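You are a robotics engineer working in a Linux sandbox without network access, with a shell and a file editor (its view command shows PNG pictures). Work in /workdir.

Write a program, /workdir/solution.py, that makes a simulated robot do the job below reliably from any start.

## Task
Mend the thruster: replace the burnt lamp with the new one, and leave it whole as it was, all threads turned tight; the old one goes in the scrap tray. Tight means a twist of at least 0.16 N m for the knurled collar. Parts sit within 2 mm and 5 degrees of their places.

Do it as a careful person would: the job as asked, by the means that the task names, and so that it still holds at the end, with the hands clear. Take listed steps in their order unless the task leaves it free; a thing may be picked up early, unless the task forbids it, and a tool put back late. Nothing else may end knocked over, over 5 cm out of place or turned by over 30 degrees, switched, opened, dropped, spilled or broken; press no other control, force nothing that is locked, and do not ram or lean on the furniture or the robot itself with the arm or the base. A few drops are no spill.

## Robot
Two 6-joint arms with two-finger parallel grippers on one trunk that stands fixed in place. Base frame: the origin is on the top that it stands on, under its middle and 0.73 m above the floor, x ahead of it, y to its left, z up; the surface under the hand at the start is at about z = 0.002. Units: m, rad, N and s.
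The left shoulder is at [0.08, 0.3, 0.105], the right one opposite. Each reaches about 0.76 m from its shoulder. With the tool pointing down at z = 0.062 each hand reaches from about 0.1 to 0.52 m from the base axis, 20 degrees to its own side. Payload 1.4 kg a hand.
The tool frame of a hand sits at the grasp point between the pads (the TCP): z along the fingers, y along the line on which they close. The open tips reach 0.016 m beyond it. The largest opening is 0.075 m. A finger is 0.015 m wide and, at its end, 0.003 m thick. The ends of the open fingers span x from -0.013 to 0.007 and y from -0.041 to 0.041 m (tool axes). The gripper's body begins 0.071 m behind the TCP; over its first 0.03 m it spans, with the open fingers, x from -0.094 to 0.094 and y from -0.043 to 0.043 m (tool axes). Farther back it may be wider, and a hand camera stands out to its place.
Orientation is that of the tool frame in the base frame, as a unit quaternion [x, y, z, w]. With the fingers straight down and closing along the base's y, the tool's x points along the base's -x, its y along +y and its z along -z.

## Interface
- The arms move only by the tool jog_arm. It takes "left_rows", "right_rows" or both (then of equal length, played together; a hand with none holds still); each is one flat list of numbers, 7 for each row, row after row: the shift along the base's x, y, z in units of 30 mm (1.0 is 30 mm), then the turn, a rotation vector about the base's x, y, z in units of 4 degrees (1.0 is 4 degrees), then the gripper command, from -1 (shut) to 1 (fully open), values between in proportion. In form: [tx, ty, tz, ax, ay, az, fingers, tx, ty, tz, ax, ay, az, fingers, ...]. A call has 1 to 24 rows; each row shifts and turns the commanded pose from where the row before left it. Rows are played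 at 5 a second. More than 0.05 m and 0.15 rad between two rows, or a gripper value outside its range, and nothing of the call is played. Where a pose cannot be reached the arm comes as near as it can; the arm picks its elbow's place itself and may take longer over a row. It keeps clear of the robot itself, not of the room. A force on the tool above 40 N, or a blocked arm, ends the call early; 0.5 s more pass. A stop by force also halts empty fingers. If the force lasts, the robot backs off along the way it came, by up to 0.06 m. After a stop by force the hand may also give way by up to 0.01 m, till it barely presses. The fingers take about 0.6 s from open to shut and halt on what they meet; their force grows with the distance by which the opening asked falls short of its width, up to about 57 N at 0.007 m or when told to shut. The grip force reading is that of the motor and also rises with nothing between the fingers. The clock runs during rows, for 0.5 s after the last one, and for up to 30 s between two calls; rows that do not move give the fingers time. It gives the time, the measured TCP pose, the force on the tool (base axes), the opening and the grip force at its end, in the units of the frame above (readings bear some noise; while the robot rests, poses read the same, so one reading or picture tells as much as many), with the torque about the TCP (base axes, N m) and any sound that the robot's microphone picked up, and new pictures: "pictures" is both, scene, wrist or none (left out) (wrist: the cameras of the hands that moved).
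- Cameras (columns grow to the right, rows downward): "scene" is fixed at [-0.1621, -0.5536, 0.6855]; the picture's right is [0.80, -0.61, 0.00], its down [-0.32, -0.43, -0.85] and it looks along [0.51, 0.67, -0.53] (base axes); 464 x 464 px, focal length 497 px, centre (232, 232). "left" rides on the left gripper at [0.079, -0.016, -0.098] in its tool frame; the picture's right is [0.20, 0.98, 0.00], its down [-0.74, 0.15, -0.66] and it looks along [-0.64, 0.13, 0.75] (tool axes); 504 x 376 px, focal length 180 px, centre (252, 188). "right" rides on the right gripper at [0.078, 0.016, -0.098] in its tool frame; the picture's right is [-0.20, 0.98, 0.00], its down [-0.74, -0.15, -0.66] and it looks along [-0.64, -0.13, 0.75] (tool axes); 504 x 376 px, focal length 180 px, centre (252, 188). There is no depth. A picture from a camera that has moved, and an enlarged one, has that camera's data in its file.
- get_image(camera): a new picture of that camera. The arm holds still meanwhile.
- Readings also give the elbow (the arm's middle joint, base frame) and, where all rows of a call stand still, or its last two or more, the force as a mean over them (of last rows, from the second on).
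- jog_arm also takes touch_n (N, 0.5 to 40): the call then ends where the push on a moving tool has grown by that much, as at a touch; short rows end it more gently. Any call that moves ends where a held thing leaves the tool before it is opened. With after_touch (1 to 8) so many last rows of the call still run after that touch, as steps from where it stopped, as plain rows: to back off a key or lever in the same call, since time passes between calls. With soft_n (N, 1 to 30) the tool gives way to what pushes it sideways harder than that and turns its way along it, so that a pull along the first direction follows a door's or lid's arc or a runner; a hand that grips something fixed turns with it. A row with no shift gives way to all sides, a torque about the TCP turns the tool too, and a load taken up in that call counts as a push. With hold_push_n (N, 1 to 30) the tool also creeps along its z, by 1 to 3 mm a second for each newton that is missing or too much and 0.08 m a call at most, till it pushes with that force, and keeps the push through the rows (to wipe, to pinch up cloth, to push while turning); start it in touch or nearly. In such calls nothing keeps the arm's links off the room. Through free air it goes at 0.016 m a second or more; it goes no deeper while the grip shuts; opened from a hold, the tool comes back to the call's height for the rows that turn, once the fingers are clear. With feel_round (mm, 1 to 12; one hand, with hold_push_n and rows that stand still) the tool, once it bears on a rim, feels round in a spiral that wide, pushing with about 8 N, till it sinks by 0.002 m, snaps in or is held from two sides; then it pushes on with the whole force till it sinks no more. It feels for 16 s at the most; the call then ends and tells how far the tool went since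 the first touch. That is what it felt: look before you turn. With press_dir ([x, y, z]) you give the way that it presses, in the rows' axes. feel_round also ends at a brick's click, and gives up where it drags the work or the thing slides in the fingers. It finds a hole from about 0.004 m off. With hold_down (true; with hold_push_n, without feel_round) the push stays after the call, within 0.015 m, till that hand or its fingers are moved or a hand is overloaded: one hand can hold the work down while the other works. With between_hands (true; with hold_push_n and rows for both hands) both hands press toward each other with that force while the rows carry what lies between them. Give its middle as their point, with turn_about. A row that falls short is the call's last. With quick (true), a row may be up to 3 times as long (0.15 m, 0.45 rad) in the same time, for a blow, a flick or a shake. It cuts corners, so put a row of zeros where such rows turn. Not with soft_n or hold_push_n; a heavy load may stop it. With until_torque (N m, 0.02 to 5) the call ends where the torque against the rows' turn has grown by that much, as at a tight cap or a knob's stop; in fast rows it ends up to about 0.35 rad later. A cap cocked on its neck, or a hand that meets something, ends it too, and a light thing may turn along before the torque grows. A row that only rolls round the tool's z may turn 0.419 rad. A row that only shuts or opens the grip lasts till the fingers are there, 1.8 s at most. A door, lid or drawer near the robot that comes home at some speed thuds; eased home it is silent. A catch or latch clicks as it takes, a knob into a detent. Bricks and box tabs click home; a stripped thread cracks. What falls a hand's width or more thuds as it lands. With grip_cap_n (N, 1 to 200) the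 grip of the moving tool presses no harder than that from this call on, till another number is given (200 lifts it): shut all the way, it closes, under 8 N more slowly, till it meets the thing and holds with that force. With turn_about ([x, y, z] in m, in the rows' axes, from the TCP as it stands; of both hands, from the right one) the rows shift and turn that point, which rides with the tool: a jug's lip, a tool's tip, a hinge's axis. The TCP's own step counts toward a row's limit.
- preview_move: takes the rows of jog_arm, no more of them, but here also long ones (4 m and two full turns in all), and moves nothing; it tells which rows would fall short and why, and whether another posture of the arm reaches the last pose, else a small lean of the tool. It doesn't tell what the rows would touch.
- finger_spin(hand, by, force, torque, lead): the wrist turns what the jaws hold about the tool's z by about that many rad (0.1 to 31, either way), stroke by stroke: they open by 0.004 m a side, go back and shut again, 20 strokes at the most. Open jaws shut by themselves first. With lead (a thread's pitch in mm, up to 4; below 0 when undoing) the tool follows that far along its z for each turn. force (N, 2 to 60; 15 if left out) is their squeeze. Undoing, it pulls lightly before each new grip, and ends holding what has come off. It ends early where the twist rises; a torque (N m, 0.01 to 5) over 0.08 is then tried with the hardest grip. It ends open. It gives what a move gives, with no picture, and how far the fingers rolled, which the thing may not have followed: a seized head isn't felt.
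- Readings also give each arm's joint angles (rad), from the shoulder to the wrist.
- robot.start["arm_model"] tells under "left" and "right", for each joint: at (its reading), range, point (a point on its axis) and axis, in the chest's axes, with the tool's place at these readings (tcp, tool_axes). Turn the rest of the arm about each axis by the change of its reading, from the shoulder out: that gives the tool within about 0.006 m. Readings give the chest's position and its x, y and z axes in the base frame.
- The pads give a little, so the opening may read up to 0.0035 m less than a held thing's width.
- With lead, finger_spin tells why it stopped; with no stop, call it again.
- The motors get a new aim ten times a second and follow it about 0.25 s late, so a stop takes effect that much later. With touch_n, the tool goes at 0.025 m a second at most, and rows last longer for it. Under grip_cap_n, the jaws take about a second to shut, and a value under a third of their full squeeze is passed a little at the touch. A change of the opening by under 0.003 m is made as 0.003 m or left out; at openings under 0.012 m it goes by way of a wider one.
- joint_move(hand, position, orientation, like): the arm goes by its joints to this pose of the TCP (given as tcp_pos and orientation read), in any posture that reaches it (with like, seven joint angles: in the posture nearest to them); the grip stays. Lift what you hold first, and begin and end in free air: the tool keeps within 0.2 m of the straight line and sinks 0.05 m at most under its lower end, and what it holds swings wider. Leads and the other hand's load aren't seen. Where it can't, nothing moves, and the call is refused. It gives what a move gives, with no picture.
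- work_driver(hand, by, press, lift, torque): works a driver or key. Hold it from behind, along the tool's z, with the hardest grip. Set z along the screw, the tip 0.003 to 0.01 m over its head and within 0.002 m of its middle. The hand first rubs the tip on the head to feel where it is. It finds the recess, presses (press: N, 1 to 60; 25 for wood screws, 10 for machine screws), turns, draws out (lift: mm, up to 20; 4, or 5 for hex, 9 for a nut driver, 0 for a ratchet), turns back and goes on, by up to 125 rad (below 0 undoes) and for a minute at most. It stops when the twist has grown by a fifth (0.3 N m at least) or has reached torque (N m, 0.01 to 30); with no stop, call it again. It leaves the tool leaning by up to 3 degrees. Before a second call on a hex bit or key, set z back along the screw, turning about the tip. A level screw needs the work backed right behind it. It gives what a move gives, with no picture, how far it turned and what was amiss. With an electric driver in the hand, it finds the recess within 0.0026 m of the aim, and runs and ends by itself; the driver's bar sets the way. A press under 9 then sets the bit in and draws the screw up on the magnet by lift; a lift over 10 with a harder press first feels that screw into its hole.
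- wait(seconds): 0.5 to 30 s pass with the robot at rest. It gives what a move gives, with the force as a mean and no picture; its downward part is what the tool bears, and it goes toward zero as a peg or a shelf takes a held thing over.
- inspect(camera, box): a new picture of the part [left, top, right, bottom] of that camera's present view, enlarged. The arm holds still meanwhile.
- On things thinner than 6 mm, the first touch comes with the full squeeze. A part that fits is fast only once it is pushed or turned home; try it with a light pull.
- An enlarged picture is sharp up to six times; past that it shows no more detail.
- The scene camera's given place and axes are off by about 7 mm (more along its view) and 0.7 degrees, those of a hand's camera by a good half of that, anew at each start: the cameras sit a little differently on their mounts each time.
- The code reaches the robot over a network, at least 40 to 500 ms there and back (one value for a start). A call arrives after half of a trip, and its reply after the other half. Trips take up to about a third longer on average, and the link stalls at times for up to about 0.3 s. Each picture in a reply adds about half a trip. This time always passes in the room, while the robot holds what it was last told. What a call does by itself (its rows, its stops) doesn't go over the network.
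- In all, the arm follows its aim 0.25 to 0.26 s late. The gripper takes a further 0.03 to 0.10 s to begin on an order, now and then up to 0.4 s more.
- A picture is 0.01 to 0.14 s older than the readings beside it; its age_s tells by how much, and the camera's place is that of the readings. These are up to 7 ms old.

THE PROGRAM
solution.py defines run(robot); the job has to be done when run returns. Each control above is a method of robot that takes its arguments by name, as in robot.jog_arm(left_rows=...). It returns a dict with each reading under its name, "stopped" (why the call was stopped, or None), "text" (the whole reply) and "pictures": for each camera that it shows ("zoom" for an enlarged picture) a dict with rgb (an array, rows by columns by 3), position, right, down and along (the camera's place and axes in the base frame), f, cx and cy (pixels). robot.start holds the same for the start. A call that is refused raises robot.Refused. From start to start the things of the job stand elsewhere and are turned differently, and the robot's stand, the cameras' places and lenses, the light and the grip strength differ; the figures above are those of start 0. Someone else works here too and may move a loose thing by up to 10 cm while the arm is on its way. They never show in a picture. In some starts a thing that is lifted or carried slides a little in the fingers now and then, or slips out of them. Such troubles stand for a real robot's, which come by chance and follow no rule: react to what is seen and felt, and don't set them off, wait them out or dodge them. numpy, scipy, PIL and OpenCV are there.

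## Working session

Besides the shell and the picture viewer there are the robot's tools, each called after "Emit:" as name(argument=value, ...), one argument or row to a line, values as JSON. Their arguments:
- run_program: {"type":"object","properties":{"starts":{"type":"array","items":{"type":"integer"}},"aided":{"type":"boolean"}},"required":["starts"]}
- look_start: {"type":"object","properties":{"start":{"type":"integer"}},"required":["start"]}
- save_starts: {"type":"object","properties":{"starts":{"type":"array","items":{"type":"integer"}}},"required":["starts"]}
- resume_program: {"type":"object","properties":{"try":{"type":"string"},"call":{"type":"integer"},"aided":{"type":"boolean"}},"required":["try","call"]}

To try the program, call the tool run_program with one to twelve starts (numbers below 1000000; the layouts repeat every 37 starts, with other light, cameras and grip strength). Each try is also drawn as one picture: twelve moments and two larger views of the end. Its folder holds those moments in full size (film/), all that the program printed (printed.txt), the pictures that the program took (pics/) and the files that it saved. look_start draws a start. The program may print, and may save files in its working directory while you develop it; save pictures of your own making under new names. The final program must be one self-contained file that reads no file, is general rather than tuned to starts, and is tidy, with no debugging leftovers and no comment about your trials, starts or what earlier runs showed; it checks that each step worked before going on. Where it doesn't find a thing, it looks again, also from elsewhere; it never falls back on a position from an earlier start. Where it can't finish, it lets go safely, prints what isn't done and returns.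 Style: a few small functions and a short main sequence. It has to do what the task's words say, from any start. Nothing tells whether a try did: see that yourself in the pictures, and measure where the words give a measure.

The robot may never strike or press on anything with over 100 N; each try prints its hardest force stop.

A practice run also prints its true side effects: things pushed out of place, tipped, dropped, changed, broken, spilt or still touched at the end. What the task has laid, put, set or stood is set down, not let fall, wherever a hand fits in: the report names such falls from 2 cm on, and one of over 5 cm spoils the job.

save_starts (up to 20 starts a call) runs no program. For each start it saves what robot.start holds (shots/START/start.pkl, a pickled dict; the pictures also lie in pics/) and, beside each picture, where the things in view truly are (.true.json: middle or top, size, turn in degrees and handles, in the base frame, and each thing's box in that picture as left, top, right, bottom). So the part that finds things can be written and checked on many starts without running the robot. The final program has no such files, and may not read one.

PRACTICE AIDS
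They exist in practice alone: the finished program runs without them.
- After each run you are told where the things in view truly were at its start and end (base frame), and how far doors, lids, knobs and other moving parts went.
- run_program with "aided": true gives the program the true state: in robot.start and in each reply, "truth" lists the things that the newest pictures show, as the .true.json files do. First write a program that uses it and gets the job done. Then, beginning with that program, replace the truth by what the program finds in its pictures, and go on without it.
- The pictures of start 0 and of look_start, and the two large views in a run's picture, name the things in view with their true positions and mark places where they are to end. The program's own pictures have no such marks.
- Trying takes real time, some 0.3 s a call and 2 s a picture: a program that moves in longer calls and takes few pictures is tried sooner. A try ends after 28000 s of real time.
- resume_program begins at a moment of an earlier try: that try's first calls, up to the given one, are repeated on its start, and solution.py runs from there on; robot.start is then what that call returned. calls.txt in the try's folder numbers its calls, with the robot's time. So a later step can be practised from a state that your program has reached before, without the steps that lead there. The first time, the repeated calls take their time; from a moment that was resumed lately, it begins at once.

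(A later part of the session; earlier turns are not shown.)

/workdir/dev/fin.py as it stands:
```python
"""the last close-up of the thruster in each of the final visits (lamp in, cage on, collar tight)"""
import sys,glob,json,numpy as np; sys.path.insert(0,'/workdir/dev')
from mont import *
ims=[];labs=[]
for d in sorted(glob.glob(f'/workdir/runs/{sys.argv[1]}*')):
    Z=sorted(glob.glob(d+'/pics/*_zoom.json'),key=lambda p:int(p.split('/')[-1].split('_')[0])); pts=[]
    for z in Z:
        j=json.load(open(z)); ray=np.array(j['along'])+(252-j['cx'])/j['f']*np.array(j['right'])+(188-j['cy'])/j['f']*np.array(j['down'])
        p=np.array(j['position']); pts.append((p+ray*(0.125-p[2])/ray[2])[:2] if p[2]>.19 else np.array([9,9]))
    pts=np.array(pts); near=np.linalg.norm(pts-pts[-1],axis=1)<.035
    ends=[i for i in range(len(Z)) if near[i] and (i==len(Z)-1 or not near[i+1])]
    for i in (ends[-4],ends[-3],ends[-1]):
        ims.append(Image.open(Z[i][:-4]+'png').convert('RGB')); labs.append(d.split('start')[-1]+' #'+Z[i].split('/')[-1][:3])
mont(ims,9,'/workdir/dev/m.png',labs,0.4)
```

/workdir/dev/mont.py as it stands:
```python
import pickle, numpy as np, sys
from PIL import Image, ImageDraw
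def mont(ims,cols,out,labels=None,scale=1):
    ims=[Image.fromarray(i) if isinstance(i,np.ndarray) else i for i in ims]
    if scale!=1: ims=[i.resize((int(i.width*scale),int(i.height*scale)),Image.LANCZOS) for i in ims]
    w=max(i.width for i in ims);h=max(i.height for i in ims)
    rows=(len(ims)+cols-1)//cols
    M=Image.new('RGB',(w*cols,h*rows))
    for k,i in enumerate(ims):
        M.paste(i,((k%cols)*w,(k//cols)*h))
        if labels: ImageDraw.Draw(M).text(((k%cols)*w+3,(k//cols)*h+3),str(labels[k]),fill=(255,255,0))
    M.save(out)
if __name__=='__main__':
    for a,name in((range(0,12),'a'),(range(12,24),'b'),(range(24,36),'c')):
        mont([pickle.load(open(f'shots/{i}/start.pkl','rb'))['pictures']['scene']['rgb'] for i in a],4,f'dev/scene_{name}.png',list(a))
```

```bash
cd /workdir && md5sum solution.py dev/prog_059.py && wc -l solution.py && ls && ls dev | head -80 && cat solution.py
```

```text
c308ece8151e92f5dd099a2ff0b3fb39  solution.py
c308ece8151e92f5dd099a2ff0b3fb39  dev/prog_059.py
1210 solution.py
dev
pics
runs
shots
solution.py
start0
__pycache__
ab.py
act.py
bg.py
chg.py
chg2.py
col.py
core.py
dbg.py
draw.py
exp_ins.py
exp_prev.py
eyes.pkl
eyes.py
fin.py
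grid.py
hd.py
kin.py
lib0.py
m.png
m2.png
meas.py
mont.py
off.py
off2.py
off3.py
ph.py
pm.py
prog.py
prog_027.py
prog_028.py
prog_032.py
prog_040.py
prog_042.py
prog_046.py
prog_049.py
prog_051.py
prog_055.py
prog_057.py
prog_058.py
prog_059.py
rf.py
scene_a.png
scene_b.png
scene_c.png
see.py
sf.py
sf2.py
sh.sh
sl.py
stub.py
survey.py
t1.py
t10.py
t11.py
t12.py
t13.py
t14.py
t15.py
t16.py
t17.py
t18.py
t19.py
t2.py
t20.py
t21.py
t22.py
t23.py
t24.py
t25.py
t26.py
t27.py
t3.py
t4.py
t5.py
t6.py
t7.py
t8.py
t9.py
tips.py
"""Replaces the thruster's burnt lamp, with the left arm.

The arm's readings are off by degrees, so the hand camera takes its bearings from the ruling of the cutting mat.
The round parts are measured by laying their outlines on enlarged pictures, both at rest and in the hand.
A pose is a 4 x 4 matrix; that of a part sits at the middle of its foot, that of the neck at its top.
"""
from collections import namedtuple
from operator import itemgetter

import cv2
import numpy as np
from scipy.optimize import least_squares
from scipy.spatial.transform import Rotation as Rot

MAT_Z, CELL, PLATE_Z, NECK_Z, TRAY_FLOOR_Z, TRAVEL_Z = 0.002, 0.01, 0.016, 0.114, 0.0065, 0.178
UP = np.array([0.0, 0.0, 1.0])
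PLAN = np.dstack(np.meshgrid(np.arange(0.05, 0.62, 0.002), np.arange(-0.2, 0.48, 0.002), 0.0, indexing="ij"))

# The hand, in the tool's axes. It leans outward at work, since the wrist can't point it straight down that high.
CAMERA_AT = np.array([0.0786, -0.0164, -0.0975])
CAMERA_AXES = Rot.from_quat([-0.2722, -0.2212, 0.5913, 0.7262]).as_matrix()
TIP_CORNER, PAD = np.array([0.005, 0.0015, 0.016]), np.array([0, 0, 0.016])
HULL = np.array([(x, y, z) for x in np.linspace(-0.094, 0.094, 9) for y in (-0.045, 0, 0.045) for z in (-0.071, -0.13)]
                + [(x, y, -0.19) for x in (-0.08, 0) for y in (-0.04, 0.04)]
                + [t * CAMERA_AT + (1 - t) * PAD for t in (0.2, 0.4, 0.6, 0.8)])
OPEN, LEAN, LEANS = 0.075, np.radians(15), np.radians(range(-50, 51, 10))
WRIST, STRETCH, ELBOW = np.array([0, 0, -0.2]), 0.458, 0.075

# Where the hand goes to look round: distance and bearing from the shoulder (zero for over the thruster), and spin.
LOOKOUTS = [(0.2, -5, 0), (0.2, -25, 0), (0.23, -55, 0), (0.3, -25, 0), (0, 0, -70), (0, 0, 70), (0.3, 0, 0),
            (0.22, -40, 90), (0.33, -45, 70), (0.32, -55, 0), (0.36, -35, 0), (0.3, -15, -70), (0.2, -20, -70),
            (0.17, 0, 0), (0.17, -20, 60)]

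# Colours as log red/green, log blue/green and log brightness, each less the mat's, and how far they may stray.
RED = (1.3, -0.39, -0.2), (0.4, 0.25, 0.9)
ORANGE = (0.87, -1.0, -0.1), (0.3, 0.45, 0.9)
BRASS = (0.55, -1.2, -0.3), (0.25, 0.4, 0.9)
GREEN = (-0.55, -0.75, -0.75), (0.4, 0.3, 0.7)
CREAM = (0.33, -0.65, 0.55), (0.25, 0.45, 0.6)
PALE = (0.29, -0.35, 0.4), (0.2, 0.2, 0.7)
SOOT = (0.42, -0.5, -1.1), (0.25, 0.25, 0.6)

# Sections of the round parts, as (radius, height) from the foot's inside round the outside to the top's inside.
LAMP = np.array([(0, 0), (9.95, 0), (9.95, 18.05), (9.7, 18.6), (0, 18.6)]) / 1000
CAGE = np.array([(10.5, 5), (10.5, 0), (15.05, 0), (15.05, 13.95), (13, 13.95)]) / 1000
DOME = np.array([(16.5, 5), (16.5, 0), (21.05, 0), (21.05, 3), (18.05, 3)]
                + [(18.05 * np.cos(a), 18.3 + 16.8 * np.sin(a)) for a in np.radians(range(0, 91, 5))]) / 1000
COLLAR = np.array([(23.1, 5), (23.1, 0), (27.5, 0), (27.5, 13.9), (26, 15.5), (18.25, 15.5), (18.25, 13)]) / 1000
HEAD = np.r_[COLLAR[:5], [(0.01805, 0.0155)], DOME[5:] + [0, 0.0075]]
NECK = np.array([(0, -8.1), (22, -8.1), (22, -1.1), (21, 0), (10.25, 0), (10.25, -5)]) / 1000
BODY = np.array([(27, -80), (27, -15), (22, -8)]) / 1000

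# colours: by the height at which they show; grip: the pads' ends over the foot; seat: the foot over the neck's top in
# the whole thruster; rests: the tilts at which the part can lie when it has toppled.
Part = namedtuple("Part", "profile radius height colours grip seat rests")
PARTS = {
    "neck": Part(NECK, 0.022, 0, {-0.003: BRASS}, 0, 0, ()),
    "head": Part(HEAD, 0.0275, 0.043, {0.026: ORANGE}, 0, -0.0075, ()),
    "burnt lamp": Part(LAMP, 0.01, 0.0186, {0.01: SOOT}, 0.0115, -0.0083, (90,)),
    "new lamp": Part(LAMP, 0.01, 0.0186, {0.003: GREEN, 0.018: CREAM}, 0.012, -0.0083, (90, 180)),
    "cage": Part(CAGE, 0.015, 0.022, {0.01: PALE}, 0.005, 0, (90, 170)),
    "dome": Part(DOME, 0.021, 0.035, {0.018: ORANGE}, 0.009, 0, (99, 126, 156, 180)),
    "collar": Part(COLLAR, 0.0275, 0.0155, {0.015: PALE}, 0.004, -0.0075, (90, 180)),
}
# The heights over the neck at which a part's foot is still well clear, and only just clear, of a close fit.
APPROACH = {"new lamp": (0.02, 0.003), "cage": (0.02, 0.013), "dome": (0.03, 0.018), "collar": (0.042, 0.008)}
COVERS = {"dome": "collar", "cage": "dome", "burnt lamp": "cage"}  # what lies over each part in the whole thruster
THREAD = 0.006  # how far the collar travels on its thread
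SHARE = itemgetter(1)


class Trouble(Exception):
    """The job can't go on."""


class Missed(Exception):
    """A part is not where the hand needs it; the step has to begin again."""


# ---------------------------------------------------------------- geometry

def turn(rotvec):
    return Rot.from_rotvec(rotvec).as_matrix()


def frame(place, axes=np.eye(3)):
    pose = np.eye(4)
    pose[:3, :3], pose[:3, 3] = axes, place
    return pose


def camera_pose(picture):
    axes = np.transpose([picture["right"], picture["down"], picture["along"]])
    return frame(picture["position"], Rot.from_matrix(axes).as_matrix())


def apply(pose, points):
    return np.asarray(points) @ pose[:3, :3].T + pose[:3, 3]


def gap(a, b):
    """The shift and the turn that lead from one pose to another."""
    return np.r_[b[:3, 3] - a[:3, 3], Rot.from_matrix(b[:3, :3] @ a[:3, :3].T).as_rotvec()]


def moved(pose, step):
    step = np.r_[step, 0, 0, 0]
    return frame(pose[:3, 3] + step[:3], turn(step[3:6]) @ pose[:3, :3])


def apart(a, b):
    return np.linalg.norm(np.asarray(a)[..., :2] - np.asarray(b)[..., :2], axis=-1)


def tilt(pose):
    return np.arccos(np.clip(pose[2, 2], -1, 1))


def resting(part, place, axes=np.eye(3)):
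    """The pose of a part that is turned like this and touches a level top, with its middle over this place."""
    drop = np.r_[part.profile, [(0, part.height)]] @ [np.hypot(*axes[:2, 2]), -axes[2, 2]]
    return frame(place + UP * drop.max() - axes[:, 2] * [1, 1, 0] * part.height / 2, axes)


def level(part, pose):
    """The height of a part's lowest point."""
    return pose[2, 3] - resting(part, 0 * UP, pose[:3, :3])[2, 3]


def toppled(part, place, propped=False):
    """The ways in which a part may lie at this place; one that is propped up may lean, too."""
    return [resting(part, place, turn(UP * heading) @ turn([0, angle, 0]))
            for angle in np.radians(part.rests + (23, 157) * propped)
            for heading in np.linspace(0, 2 * np.pi, int(24 * np.sin(angle) + 1), endpoint=False)]


def jostled(pose, hinge):
    """Poses near this one: higher, lower and tipped about the hinge."""
    return [moved(pose, [0, 0, rise, *angle * hinge]) for rise in np.linspace(-0.009, 0.009, 7)
            for angle in np.radians([0, -10, 10, -20, 20])]


# ---------------------------------------------------------------- pictures

def blur(image, sigma):
    return cv2.GaussianBlur(np.asarray(image, np.float32), (0, 0), sigma)


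def lookup(image, uv):
    uv = uv.astype(np.float32)
    return cv2.remap(image, uv[..., 0], uv[..., 1], cv2.INTER_LINEAR)


def peaks(values, places, spacing, least):
    """The places of the three highest peaks, the highest first."""
    top = (values == cv2.dilate(values, np.ones((spacing, spacing)))) & (values > least)
    return places[top][np.argsort(-values[top])[:3]]


class View:
    """A picture and the pose of its camera; first is the first view from the same place."""

    def __init__(self, picture, pose):
        self.rgb, self.f, self.pose, self.first = picture["rgb"], picture["f"], pose, self
        self.centre = np.array([picture["cx"], picture["cy"]]) - 0.5
        self.size = np.array(self.rgb.shape[1::-1])

    def ray(self, uv):
        return self.pose[:3, :3] @ np.r_[(uv - self.centre) / self.f, 1]

    def pixel(self, points):
        local = (np.asarray(points) - self.pose[:3, 3]) @ self.pose[:3, :3]
        return local[..., :2] / np.maximum(local[..., 2:], 1e-3) * self.f + self.centre

    def sample(self, image, points):
        return lookup(np.asarray(image, np.float32), self.pixel(points))

    def mat(self):
        r, g, b = np.moveaxis(blur(self.rgb, 1.5), -1, 0)
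        return (b > 1.22 * r) & (b > 1.06 * g) & (g > 1.04 * r) & (b > 30)

    def likeness(self, colour):
        logs = np.log(blur(self.rgb, 0.6) + 8)
        r, g, b = np.moveaxis(logs - np.median(logs[self.mat()], axis=0), -1, 0)
        return np.exp(-(((np.dstack([r - g, b - g, (r + g + b) / 3]) - colour[0]) / colour[1]) ** 2).sum(-1))

    def changes(self, points):
        """Which points of a grid look other than at first. Only the picture's top counts; below are the fingers."""
        views = self, self.first
        now, then = (view.sample(np.log(blur(view.rgb, 1) + 20), points) for view in views)
        inside = np.all([abs(view.pixel(points) / view.size - [0.5, 0.2]) < [0.49, 0.19] for view in views], (0, -1))
        return inside & (np.maximum(now - cv2.dilate(then, None), cv2.erode(then, None) - now).max(-1) > 0.2)


def bold_lines(flat, seen):
    """How far every fifth line, the bold one, lies from the middle of a plan of the ruling with 8 pixels to a cell."""
    inner = cv2.erode(np.float32(seen > 0.9), np.ones((7, 7)))
    fifths = lambda image: image[::8].sum(1).reshape(-1, 5).sum(0)
    ridges = [fifths((2 * f - np.roll(f, 3, 0) - np.roll(f, -3, 0)) * w) / (fifths(w) + 1)
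              for f, w in ((flat, inner), (flat.T, inner.T))]
    return ((np.argmax(np.multiply(ridges, [1.15, 1, 1, 1, 1]), axis=1) + 2) % 5 - 2) * CELL


def fit_to_ruling(view, origin):
    """Refines the view's pose on the mat's ruling; origin is a crossing of two bold lines.
    Returns how far the bold lines lie from where origin puts them, or None without a sure fit."""
    mask = cv2.erode(view.mat().astype(np.float32), np.ones((5, 5)))
    grey = np.log(view.rgb.sum(-1) + 30.0)
    lines = mask * np.clip(grey - blur(grey * mask, view.f / 45) / (blur(mask, view.f / 45) + 1e-6), -0.15, 0.25)
    ahead = (view.pose[:3, 3] + 0.3 * view.pose[2, 3] * view.pose[:3, 2])[:2]
    middle = origin + np.round((ahead - origin) / (5 * CELL)) * 5 * CELL
    ticks = np.arange(-240, 240) * CELL / 8
    offsets = np.meshgrid(ticks, ticks, indexing="ij")
    plane = np.dstack([offsets[0] + middle[0], offsets[1] + middle[1], 0 * offsets[0] + MAT_Z])
    k, nodes = 2 * np.pi / CELL, plane[4::8, 4::8]

    def phase(step, where):
        eye, rays = view.pose[:3, 3] + step[:3], (nodes[where] - view.pose[:3, 3]) @ turn(step[3:]).T
        return k * (eye + rays * (MAT_Z - eye[2]) / rays[:, 2:] - nodes[where])[:, :2]

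    for rough in (True, True, False, False):
        flat, seen = view.sample(lines, plane), view.sample(mask, plane)
        good = blur(seen, 6)[4::8, 4::8] > 0.6
        if good.sum() < 60:
            return None
        waves = np.dstack([(blur(flat * np.cos(k * a), 7) - 1j * blur(flat * np.sin(k * a), 7))[4::8, 4::8] * good
                           for a in offsets])
        if rough:  # the change of phase between neighbouring cells doesn't wrap round
            i, j = np.nonzero(good[:-1, :-1])
            near, far = (np.r_[i, i], np.r_[j, j]), (np.r_[i + 1, i], np.r_[j, j + 1])
            wave = waves[far] * waves[near].conj()
            weight, first = np.abs(wave) ** 0.5, np.zeros(6)
            miss = lambda s: np.r_[(weight * (phase(s, far) - phase(s, near) - np.angle(wave))).ravel(), 100 * s[:2]]
        else:
            wave = waves[good]
            wave = wave / np.maximum(np.abs(wave), np.percentile(np.abs(wave), 70) + 1e-9)
            mean = np.angle(wave.sum(0))
            weight, first = np.abs(wave), np.r_[mean / k, 0, 0, 0, 0]
            miss = lambda s: (weight * (phase(s, good) - mean - np.angle(wave / np.exp(1j * mean)))).ravel()
        weight = np.minimum(weight / (np.percentile(weight, 70) + 1e-9), 1)
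        fit = least_squares(miss, first, loss="cauchy", f_scale=0.05 if rough else 0.15, x_scale=[0.2] * 3 + [1] * 3)
        view.pose = moved(view.pose, fit.x)
    if (np.abs(wave.sum(0)) < 0.85 * np.abs(wave).sum(0)).any():
        return None
    return bold_lines(view.sample(blur(lines, 1.3), plane), seen)


def fingertip(view, point):
    """The line of sight to the dark fingertip near this point; nan where it merges with what lies behind it."""
    blue = cv2.resize(blur(view.rgb[..., 2], 0.7), None, fx=4, fy=4, interpolation=cv2.INTER_CUBIC)
    rows, columns = (np.indices(blue.shape) - 1.5) / 4
    tip = view.pixel(point) + [0, 15]
    for reach in (60, 14):
        near = (abs(columns - tip[0]) < reach) & (abs(rows - tip[1]) < reach)
        dark = near & (blue <= np.percentile(blue[near], [4, 60]).mean())
        _, labels, stats, _ = cv2.connectedComponentsWithStats(dark.astype(np.uint8))
        finger = labels == 1 + stats[1:, 4].argmax()
        top = rows[finger].min()
        tip = np.array([columns[finger & (rows < top + 2.5)].mean(), top])
    return view.ray(tip) if top > rows[near].min() + 3 else np.full(3, np.nan)


def eye_from(sightings, tips):
    """The camera's place on the hand, once each fingertip has been sighted alike against two backgrounds."""
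    rays = []
    for seen in np.swapaxes(sightings, 0, 1):
        alike = max(np.linalg.norm(seen[:, None] - seen, axis=-1) < 0.002, key=np.sum)
        if alike.sum() < 2:
            return None
        rays.append(seen[alike].mean(0))
    depth, miss = np.linalg.lstsq(np.c_[-rays[0], rays[1]], tips[1] - tips[0], rcond=None)[:2]
    return tips.mean(0) - depth @ rays / 2 if miss.sum() < 0.003 ** 2 else None


def hidden(profile, points, eye):
    """Which points, given like the eye in a part's axes, lie behind that part."""
    outer = profile[profile[:, 0].argmax():profile[:, 1].argmax() + 1]
    way = (eye - points) / np.linalg.norm(eye - points, axis=1, keepdims=True)
    path = points[:, None] + way[:, None] * np.geomspace(0.001, 0.164, 58)[:, None]
    solid = np.interp(path[..., 2], outer[:, 1], outer[:, 0], left=0, right=0)
    return (np.hypot(path[..., 0], path[..., 1]) < solid - 0.0002).any(1)


def outline(profile, eye):
    """Points on a round part's rims and flanks as the eye sees them, with their directions, in the part's axes."""
< truncated lines 376-942 >
...ithout it, it may have
    come away inside the part that covered it, so that one is moved."""
    if name not in bench.stack:
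        return bench.search(name)
    before = bench.place("neck")
    bench.search_thruster()
    if name in COVERS and apart(before, bench.place("neck")) < 0.008:
        bench.lose(name)
        carry(bench, COVERS[name], park)


def close_in(bench, name, grasp):
    """Brings the open fingers round a part, looking at it on the way."""
    hand, part, axis = bench.hand, PARTS[name], bench.at[name][:3, 2]
    grasp, clear = moved(grasp, -bench.place(name)), part.height + 0.008 - part.grip
    over = lambda rise: moved(grasp, bench.place(name) + UP * rise)
    hand.travel(over(max(0.04, clear + 0.015)))
    hand.grip(2 * part.radius + 0.018)
    for rise, reach in ((clear, 0.014), (0.004, 0.006), (0, 0.005)):
        hand.look()
        if not bench.measure(name, reach, loose=name == "collar" or name not in bench.stack):
            hand.move(moved(hand.pose, UP * 0.02))
            look_again(bench, name)
            raise Missed("it has moved")
        if axis @ bench.at[name][:3, 2] < 0.96:
            raise Missed("it lies otherwise than it seemed")
        hand.move(over(rise), 0.01) if rise else hand.settle(over(0))


def shut_on(bench, name, force=20):
    hand, radius = bench.hand, PARTS[name].radius
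    hand.grip(0, force)
    if not 1.5 * radius < hand.width < 2 * radius + 0.004:
        hand.grip(hand.width + 0.013)
        bench.lose(name)
        raise Missed("the fingers haven't shut on it")
    bench.held, bench.hold, hand.held_width = name, np.linalg.inv(hand.pose) @ bench.at[name], hand.width


def let_go(bench):
    name, bench.held = bench.held, None
    bench.at[name] = bench.hand.pose @ bench.hold
    bench.hand.grip(bench.hand.width + 0.013)


def stroke_span(bench):
    """How far the hand can swing each way while it holds the collar."""
    hand, place = bench.hand, bench.seat("collar") + UP * (THREAD + 0.01)
    spans = np.radians([60, 50, 40, 30])
    return next((a for a in spans if all(hand.can_reach(hand.stance(place, s)) for s in (-a, a))), spans[-1])


def regrip(bench, spin, force=20):
    """Lets go of the collar, swings back and grips it anew. Returns how far it stands above its seat."""
    hand = bench.hand
    let_go(bench)
    axes = hand.stance(bench.place("collar"), spin)[:3, :3] @ hand.pose[:3, :3].T
    hand.swing(bench.place("collar"), Rot.from_matrix(axes).as_rotvec()[2])
    hand.look()
    if not bench.measure("collar", 0.008, frame([*bench.place("neck")[:2], bench.place("collar")[2]]), loose=True):
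        raise Trouble("the collar can't be made out on the neck")
    bench.move_thruster(bench.place("collar"))
    hand.settle(hand.stance(bench.place("collar") + UP * PARTS["collar"].grip, spin), 0.001)
    shut_on(bench, "collar", force)
    return bench.place("collar")[2] - bench.seat("collar")[2]


def unscrew(bench):
    """Turns the collar, stroke by stroke, till a light pull lifts it."""
    hand, span, force = bench.hand, stroke_span(bench), 20
    close_in(bench, "collar", hand.stance(bench.place("collar") + UP * PARTS["collar"].grip, -span))
    shut_on(bench, "collar", force)
    height = bench.place("collar")[2] - bench.seat("collar")[2]
    for _ in range(30):
        near_end = height + 0.002 * span / np.pi > THREAD - 0.0001
        hand.swing(bench.place("collar"), 2 * span, 0.003, **{"until_torque": 0.25} if near_end else {})
        if near_end and hand.steer(moved(hand.pose, UP * 0.007), 0.002) < 0.002:
            hand.swing(bench.place("collar"), -span)
            return
        before, height = height, regrip(bench, -span, force)
        force = 20 if height > before + 0.0002 else 35
    raise Trouble("the collar doesn't come off")


def lift(bench):
    hand, name = bench.hand, bench.held
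    goal = bench.carrying(bench.place(name)) if name in bench.stack else hand.pose
    if hand.steer(moved(goal, UP * 0.035 + 0.012 * bench.outward(name)), 0.005) > 0.01:
        raise Trouble(f"the {name} is stuck")
    bench.stack = [other for other in bench.stack if other != name]
    bench.see_held()


def hover(bench, place):
    """Carries the held part over a place on the bench. Returns what the camera sees there."""
    bench.hand.travel(bench.hand.stance(place + UP * 0.095, bench.best_spin(place)))
    return bench.hand.look()


def set_down(bench, place, spin, lean=None):
    """Lowers the held part onto a level top, upright unless the hand's lean is given."""
    hand, name, part = bench.hand, bench.held, PARTS[bench.held]

    def over(rise):
        pose = bench.carrying(place, spin, lean)
        return moved(pose, resting(part, place, (pose @ bench.hold)[:3, :3])[:3, 3] - place + UP * rise)

    hand.travel(over(0.02))
    hand.look()
    bench.see_held()
    if hand.steer(over(-0.002), 0.005) > (0.009 if lean is None else 0.016):
        raise Trouble(f"something is in the way of the {name}")
    let_go(bench)
    hand.move(moved(hand.pose, UP * 0.05), 0.012)
    hand.look()
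    axis = bench.at[name][:3, 2]
    rest = min(np.radians([0, *part.rests]), key=lambda angle: abs(angle - tilt(bench.at[name])))
    guess = resting(part, place, turn(UP * np.arctan2(axis[1], axis[0])) @ turn([0, rest, 0]))
    if not bench.measure(name, 0.012, guess, rest > 0, [bench.at[name], *toppled(part, place)]):
        bench.lose(name)


def bare_spot(bench, choose):
    """Carries the held part over the free spot that choose picks, having seen that it is still bare."""
    while True:
        place = choose(bench.free_spots())
        view, near = hover(bench, place), apart(PLAN, place) < 0.028
        if view.sample(view.mat(), PLAN + UP * MAT_Z)[near].mean() > 0.93:
            return place
        bench.bare[near] = False


def park(bench):
    """Stands the held part on the bare mat."""
    place = bare_spot(bench, lambda spots: spots[0])
    set_down(bench, place, bench.best_spin(place))


def grasp_across(bench, name):
    """The grasp across a part, however it lies, from which the hand can turn it farthest toward upright."""
    hand, part, axis = bench.hand, PARTS[name], bench.at[name][:3, 2]
    middle = bench.place(name) + axis * min(part.profile[:, 1].max() / 2, 0.012)
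    middle[2] = max(middle[2], level(part, bench.at[name]) + 0.012)
    grasps = [hand.stance(middle, spin, lean) @ frame([0.012 * max(-lean, 0), 0, 0.005])
              for spin in np.radians(range(-120, 121, 10)) for lean in LEANS[1:-1]]
    hinge = np.cross(UP, bench.outward(name))
    grasps += [frame(middle + UP * 0.01 * angle, turn(angle * hinge)) @ moved(grasp, -middle)
               for angle in (0.18, 0.36) for grasp in grasps if hinge.any()]
    ups = [hand.stance(middle, 0, lean)[2, :3] for lean in LEANS[1:-1]]
    merit = lambda grasp: 200 * min(bench.ease(grasp), 0.008) + max(ups @ grasp[:3, :3].T @ axis) + 0.01 * tilt(grasp)
    square = (grasp for grasp in grasps if abs(axis @ grasp[:3, 1]) < min(0.0025 / part.radius, 0.2))
    for grasp in sorted(square, key=merit, reverse=True):
        if bench.ease(grasp) > -0.008 and not hand.meets_body(grasp):
            return grasp
    raise Trouble(f"the hand can't get at the {name}")


def relocate(bench, name):
    """Takes a part that lies awkwardly to a free spot, and lays it down as near upright as the hand's lean allows."""
    hand, part = bench.hand, PARTS[name]
    close_in(bench, name, grasp_across(bench, name))
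    shut_on(bench, name)
    lift(bench)

    def laying(place, spin, lean):
        axes = (hand.stance(place, spin, lean) @ bench.hold)[:3, :3]
        return bench.carrying(resting(part, place, axes)[:3, 3], spin, lean)

    def shortfall(lean):
        pose = laying(PLAN[0, 0] + UP * MAT_Z, 0, lean)
        rests, too_low = np.radians([0, *part.rests]), apply(pose, HULL)[:, 2].min() < 0.01
        return min(rests + 2 * abs(rests - tilt(pose @ bench.hold))) + 9 * too_low

    def merit(berth):
        place, spin = berth
        next_grasp = hand.stance(place + UP * 0.01, spin, -np.clip(lean, -0.69, 0.69))
        return 10 * min(bench.ease(laying(place, spin, lean)), 0.01) + min(bench.ease(next_grasp), 0.01)

    def best_berth(spots):
        return max(((place, spin) for place in spots for spin in np.radians(range(-100, 101, 20))), key=merit)

    lean = min(LEANS, key=shortfall)
    for _ in range(3):
        place, spin = best_berth([bare_spot(bench, lambda spots: best_berth(spots[::len(spots) // 40 + 1])[0])])
        if bench.ease(laying(place, spin, lean)) > -0.008:
            return set_down(bench, place, spin, lean)
    raise Trouble(f"there is no room to right the {name}")


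def pick_up(bench, name):
    if name not in bench.at:
        bench.search(name)
    place, slant = bench.place(name), tilt(bench.at[name])
    grasp = bench.hand.stance(place + UP * PARTS[name].grip, bench.best_spin(place))
    cramped = bench.by_plate(name, place) and (slant > 0.2 or bench.ease(grasp) < 0)
    if name not in bench.stack and (slant > 0.5 or cramped or bench.hand.meets_body(grasp)):
        relocate(bench, name)
        raise Missed("it lay awkwardly")
    if name == "collar" and name in bench.stack:
        unscrew(bench)
    else:
        close_in(bench, name, grasp)
        shut_on(bench, name)
    lift(bench)


def hover_over_tray(bench):
    for _ in range(4):
        tray = tray_in(hover(bench, bench.tray))
        if tray is None:
            bench.search_tray()
            continue
        shift, bench.tray = apart(tray, bench.tray), tray
        if shift < 0.015:
            return
    raise Trouble("the scrap tray can't be reached")


def scrap(bench):
    """Stands the held part in the tray and checks that it is there."""
    name = bench.held
    hover_over_tray(bench)
    set_down(bench, bench.tray, bench.best_spin(bench.tray))
    if name not in bench.at:
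        bench.search(name)
    if apart(bench.place(name), bench.tray) > 0.04:
        raise Missed("it is not in the tray")


def see_thruster(bench):
    """Measures the neck, or the dome where that hides it."""
    name = "dome" if "dome" in bench.stack else "neck"
    if not bench.measure(name, 0.012):
        bench.search_thruster()
        return False
    if name == "neck" or apart(bench.place(name), bench.place("neck")) > 0.002:
        bench.move_thruster(bench.place(name))
    return True


def lower_onto_neck(bench, rest):
    """Lowers the held part along the neck's axis till its foot rests so far over the neck's top.
    Where it catches, the next try aims a little to one side; where that doesn't help, it is put by for a new grip."""
    hand, name = bench.hand, bench.held
    clear, near = APPROACH[name]
    for tries in range(6):
        aside = 0.00015 * tries * np.array([np.cos(2.4 * tries), np.sin(2.4 * tries), 0])
        over = lambda height: bench.carrying(bench.place("neck") + aside + UP * height)
        hand.travel(over(clear))
        hand.look()
        if not bench.see_held():
            break
        if see_thruster(bench):
            hand.settle(over(clear), 0.0012)
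            hand.steer(over(near + 0.002), 0.003)
            hand.settle(over(near), 0.0005, watch=True)
            if hand.steer(over(rest - 0.002), 0.003, patience=5) < 0.004:
                return
            hand.steer(over(clear), 0.006)
    park(bench)
    raise Missed("it needs a better grip")


def mount(bench):
    """Seats the held part on the thruster and checks that it is centred."""
    hand, name = bench.hand, bench.held
    lower_onto_neck(bench, PARTS[name].seat)
    let_go(bench)
    hand.move(moved(hand.pose, UP * 0.045), 0.01)
    hand.look()
    if not bench.measure(name, guess=frame(bench.seat(name))) or apart(bench.place(name), bench.place("neck")) > 0.002:
        bench.lose(name)
        raise Missed("it is not on its seat")
    bench.stack.append(name)


def nip_up(bench, span, idle, twists):
    """Turns the collar in small steps, noting the twists. Returns whether it has come firmly to its stop."""
    for _ in range(int(2 * span / 0.07)):
        bench.hand.swing(bench.place("collar"), -0.07)
        twists.append(bench.hand.torque - idle)
        if np.sum(np.array(twists) > 0.33) > 1 or np.sum(np.array(twists) > 0.2) > 6:
            return True
    return False


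def screw_on(bench):
    """Sets the held collar on the thread and turns it tight."""
    hand, span, height = bench.hand, stroke_span(bench), THREAD
    lower_onto_neck(bench, PARTS["collar"].seat + THREAD)
    bench.stack.append("collar")
    bench.at["collar"] = hand.pose @ bench.hold
    hand.swing(bench.place("collar"), -span, until_torque=0.25)
    idle, twists = [hand.torque], []
    for _ in range(30):
        height = regrip(bench, span, 20 if height > 0.002 else 35)
        if height > 0.0011:
            hand.swing(bench.place("collar"), -2 * span, -0.002, until_torque=0.25)
            idle.append(hand.torque)
        elif nip_up(bench, span, np.median(idle), twists):
            let_go(bench)
            hand.move(moved(hand.pose, UP * 0.06), 0.01)
            return
    raise Trouble("the collar doesn't turn tight")


def carry(bench, name, deliver):
    """Picks a part up and delivers it; begins again where it has moved, slipped or come to sit askew."""
    for _ in range(20):
        try:
            pick_up(bench, name)
            return deliver(bench)
        except Missed as miss:
            print(f"Once more for the {name}: {miss}.")
            if bench.held:
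                bench.held = None
                bench.lose(name)
    raise Trouble(f"the {name} keeps getting away")


def withdraw(bench):
    """Sets down what the hand still carries and takes it clear of the work."""
    hand = bench.hand
    if bench.held and bench.held not in bench.stack:
        park(bench)
    hand.grip(hand.width + 0.013)
    hand.move(moved(hand.pose, UP * 0.03), 0.012)
    hand.move(hand.overhead(hand.pose), 0.012)


def attempt(bench, what, step, *arguments):
    try:
        step(bench, *arguments)
    except (Trouble, Missed, bench.hand.robot.Refused) as trouble:
        print(f"Can't {what}: {trouble}.")
        return False
    return True


STEPS = [
    ("find the thruster, the new lamp and the scrap tray", survey),
    ("take the collar off", carry, "collar", park),
    ("take the dome off", carry, "dome", park),
    ("take the cage off", carry, "cage", park),
    ("put the burnt lamp in the scrap tray", carry, "burnt lamp", scrap),
    ("put the new lamp in", carry, "new lamp", mount),
    ("put the cage back", carry, "cage", mount),
    ("put the dome back", carry, "dome", mount),
    ("screw the collar tight", carry, "collar", screw_on),
]


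def run(robot):
    bench = Bench(Hand(robot))
    for number, step in enumerate(STEPS):
        if not attempt(bench, *step):
            print("Not done:", "; ".join(left[0] for left in STEPS[number:]))
            break
    attempt(bench, "take the hand clear", withdraw)
```

```bash
cd /workdir && python3 dev/fin.py 060 && ls -la dev/m.png
```

```text
-rw-r--r-- 1 agent agent 1275493 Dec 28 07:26 dev/m.png
```

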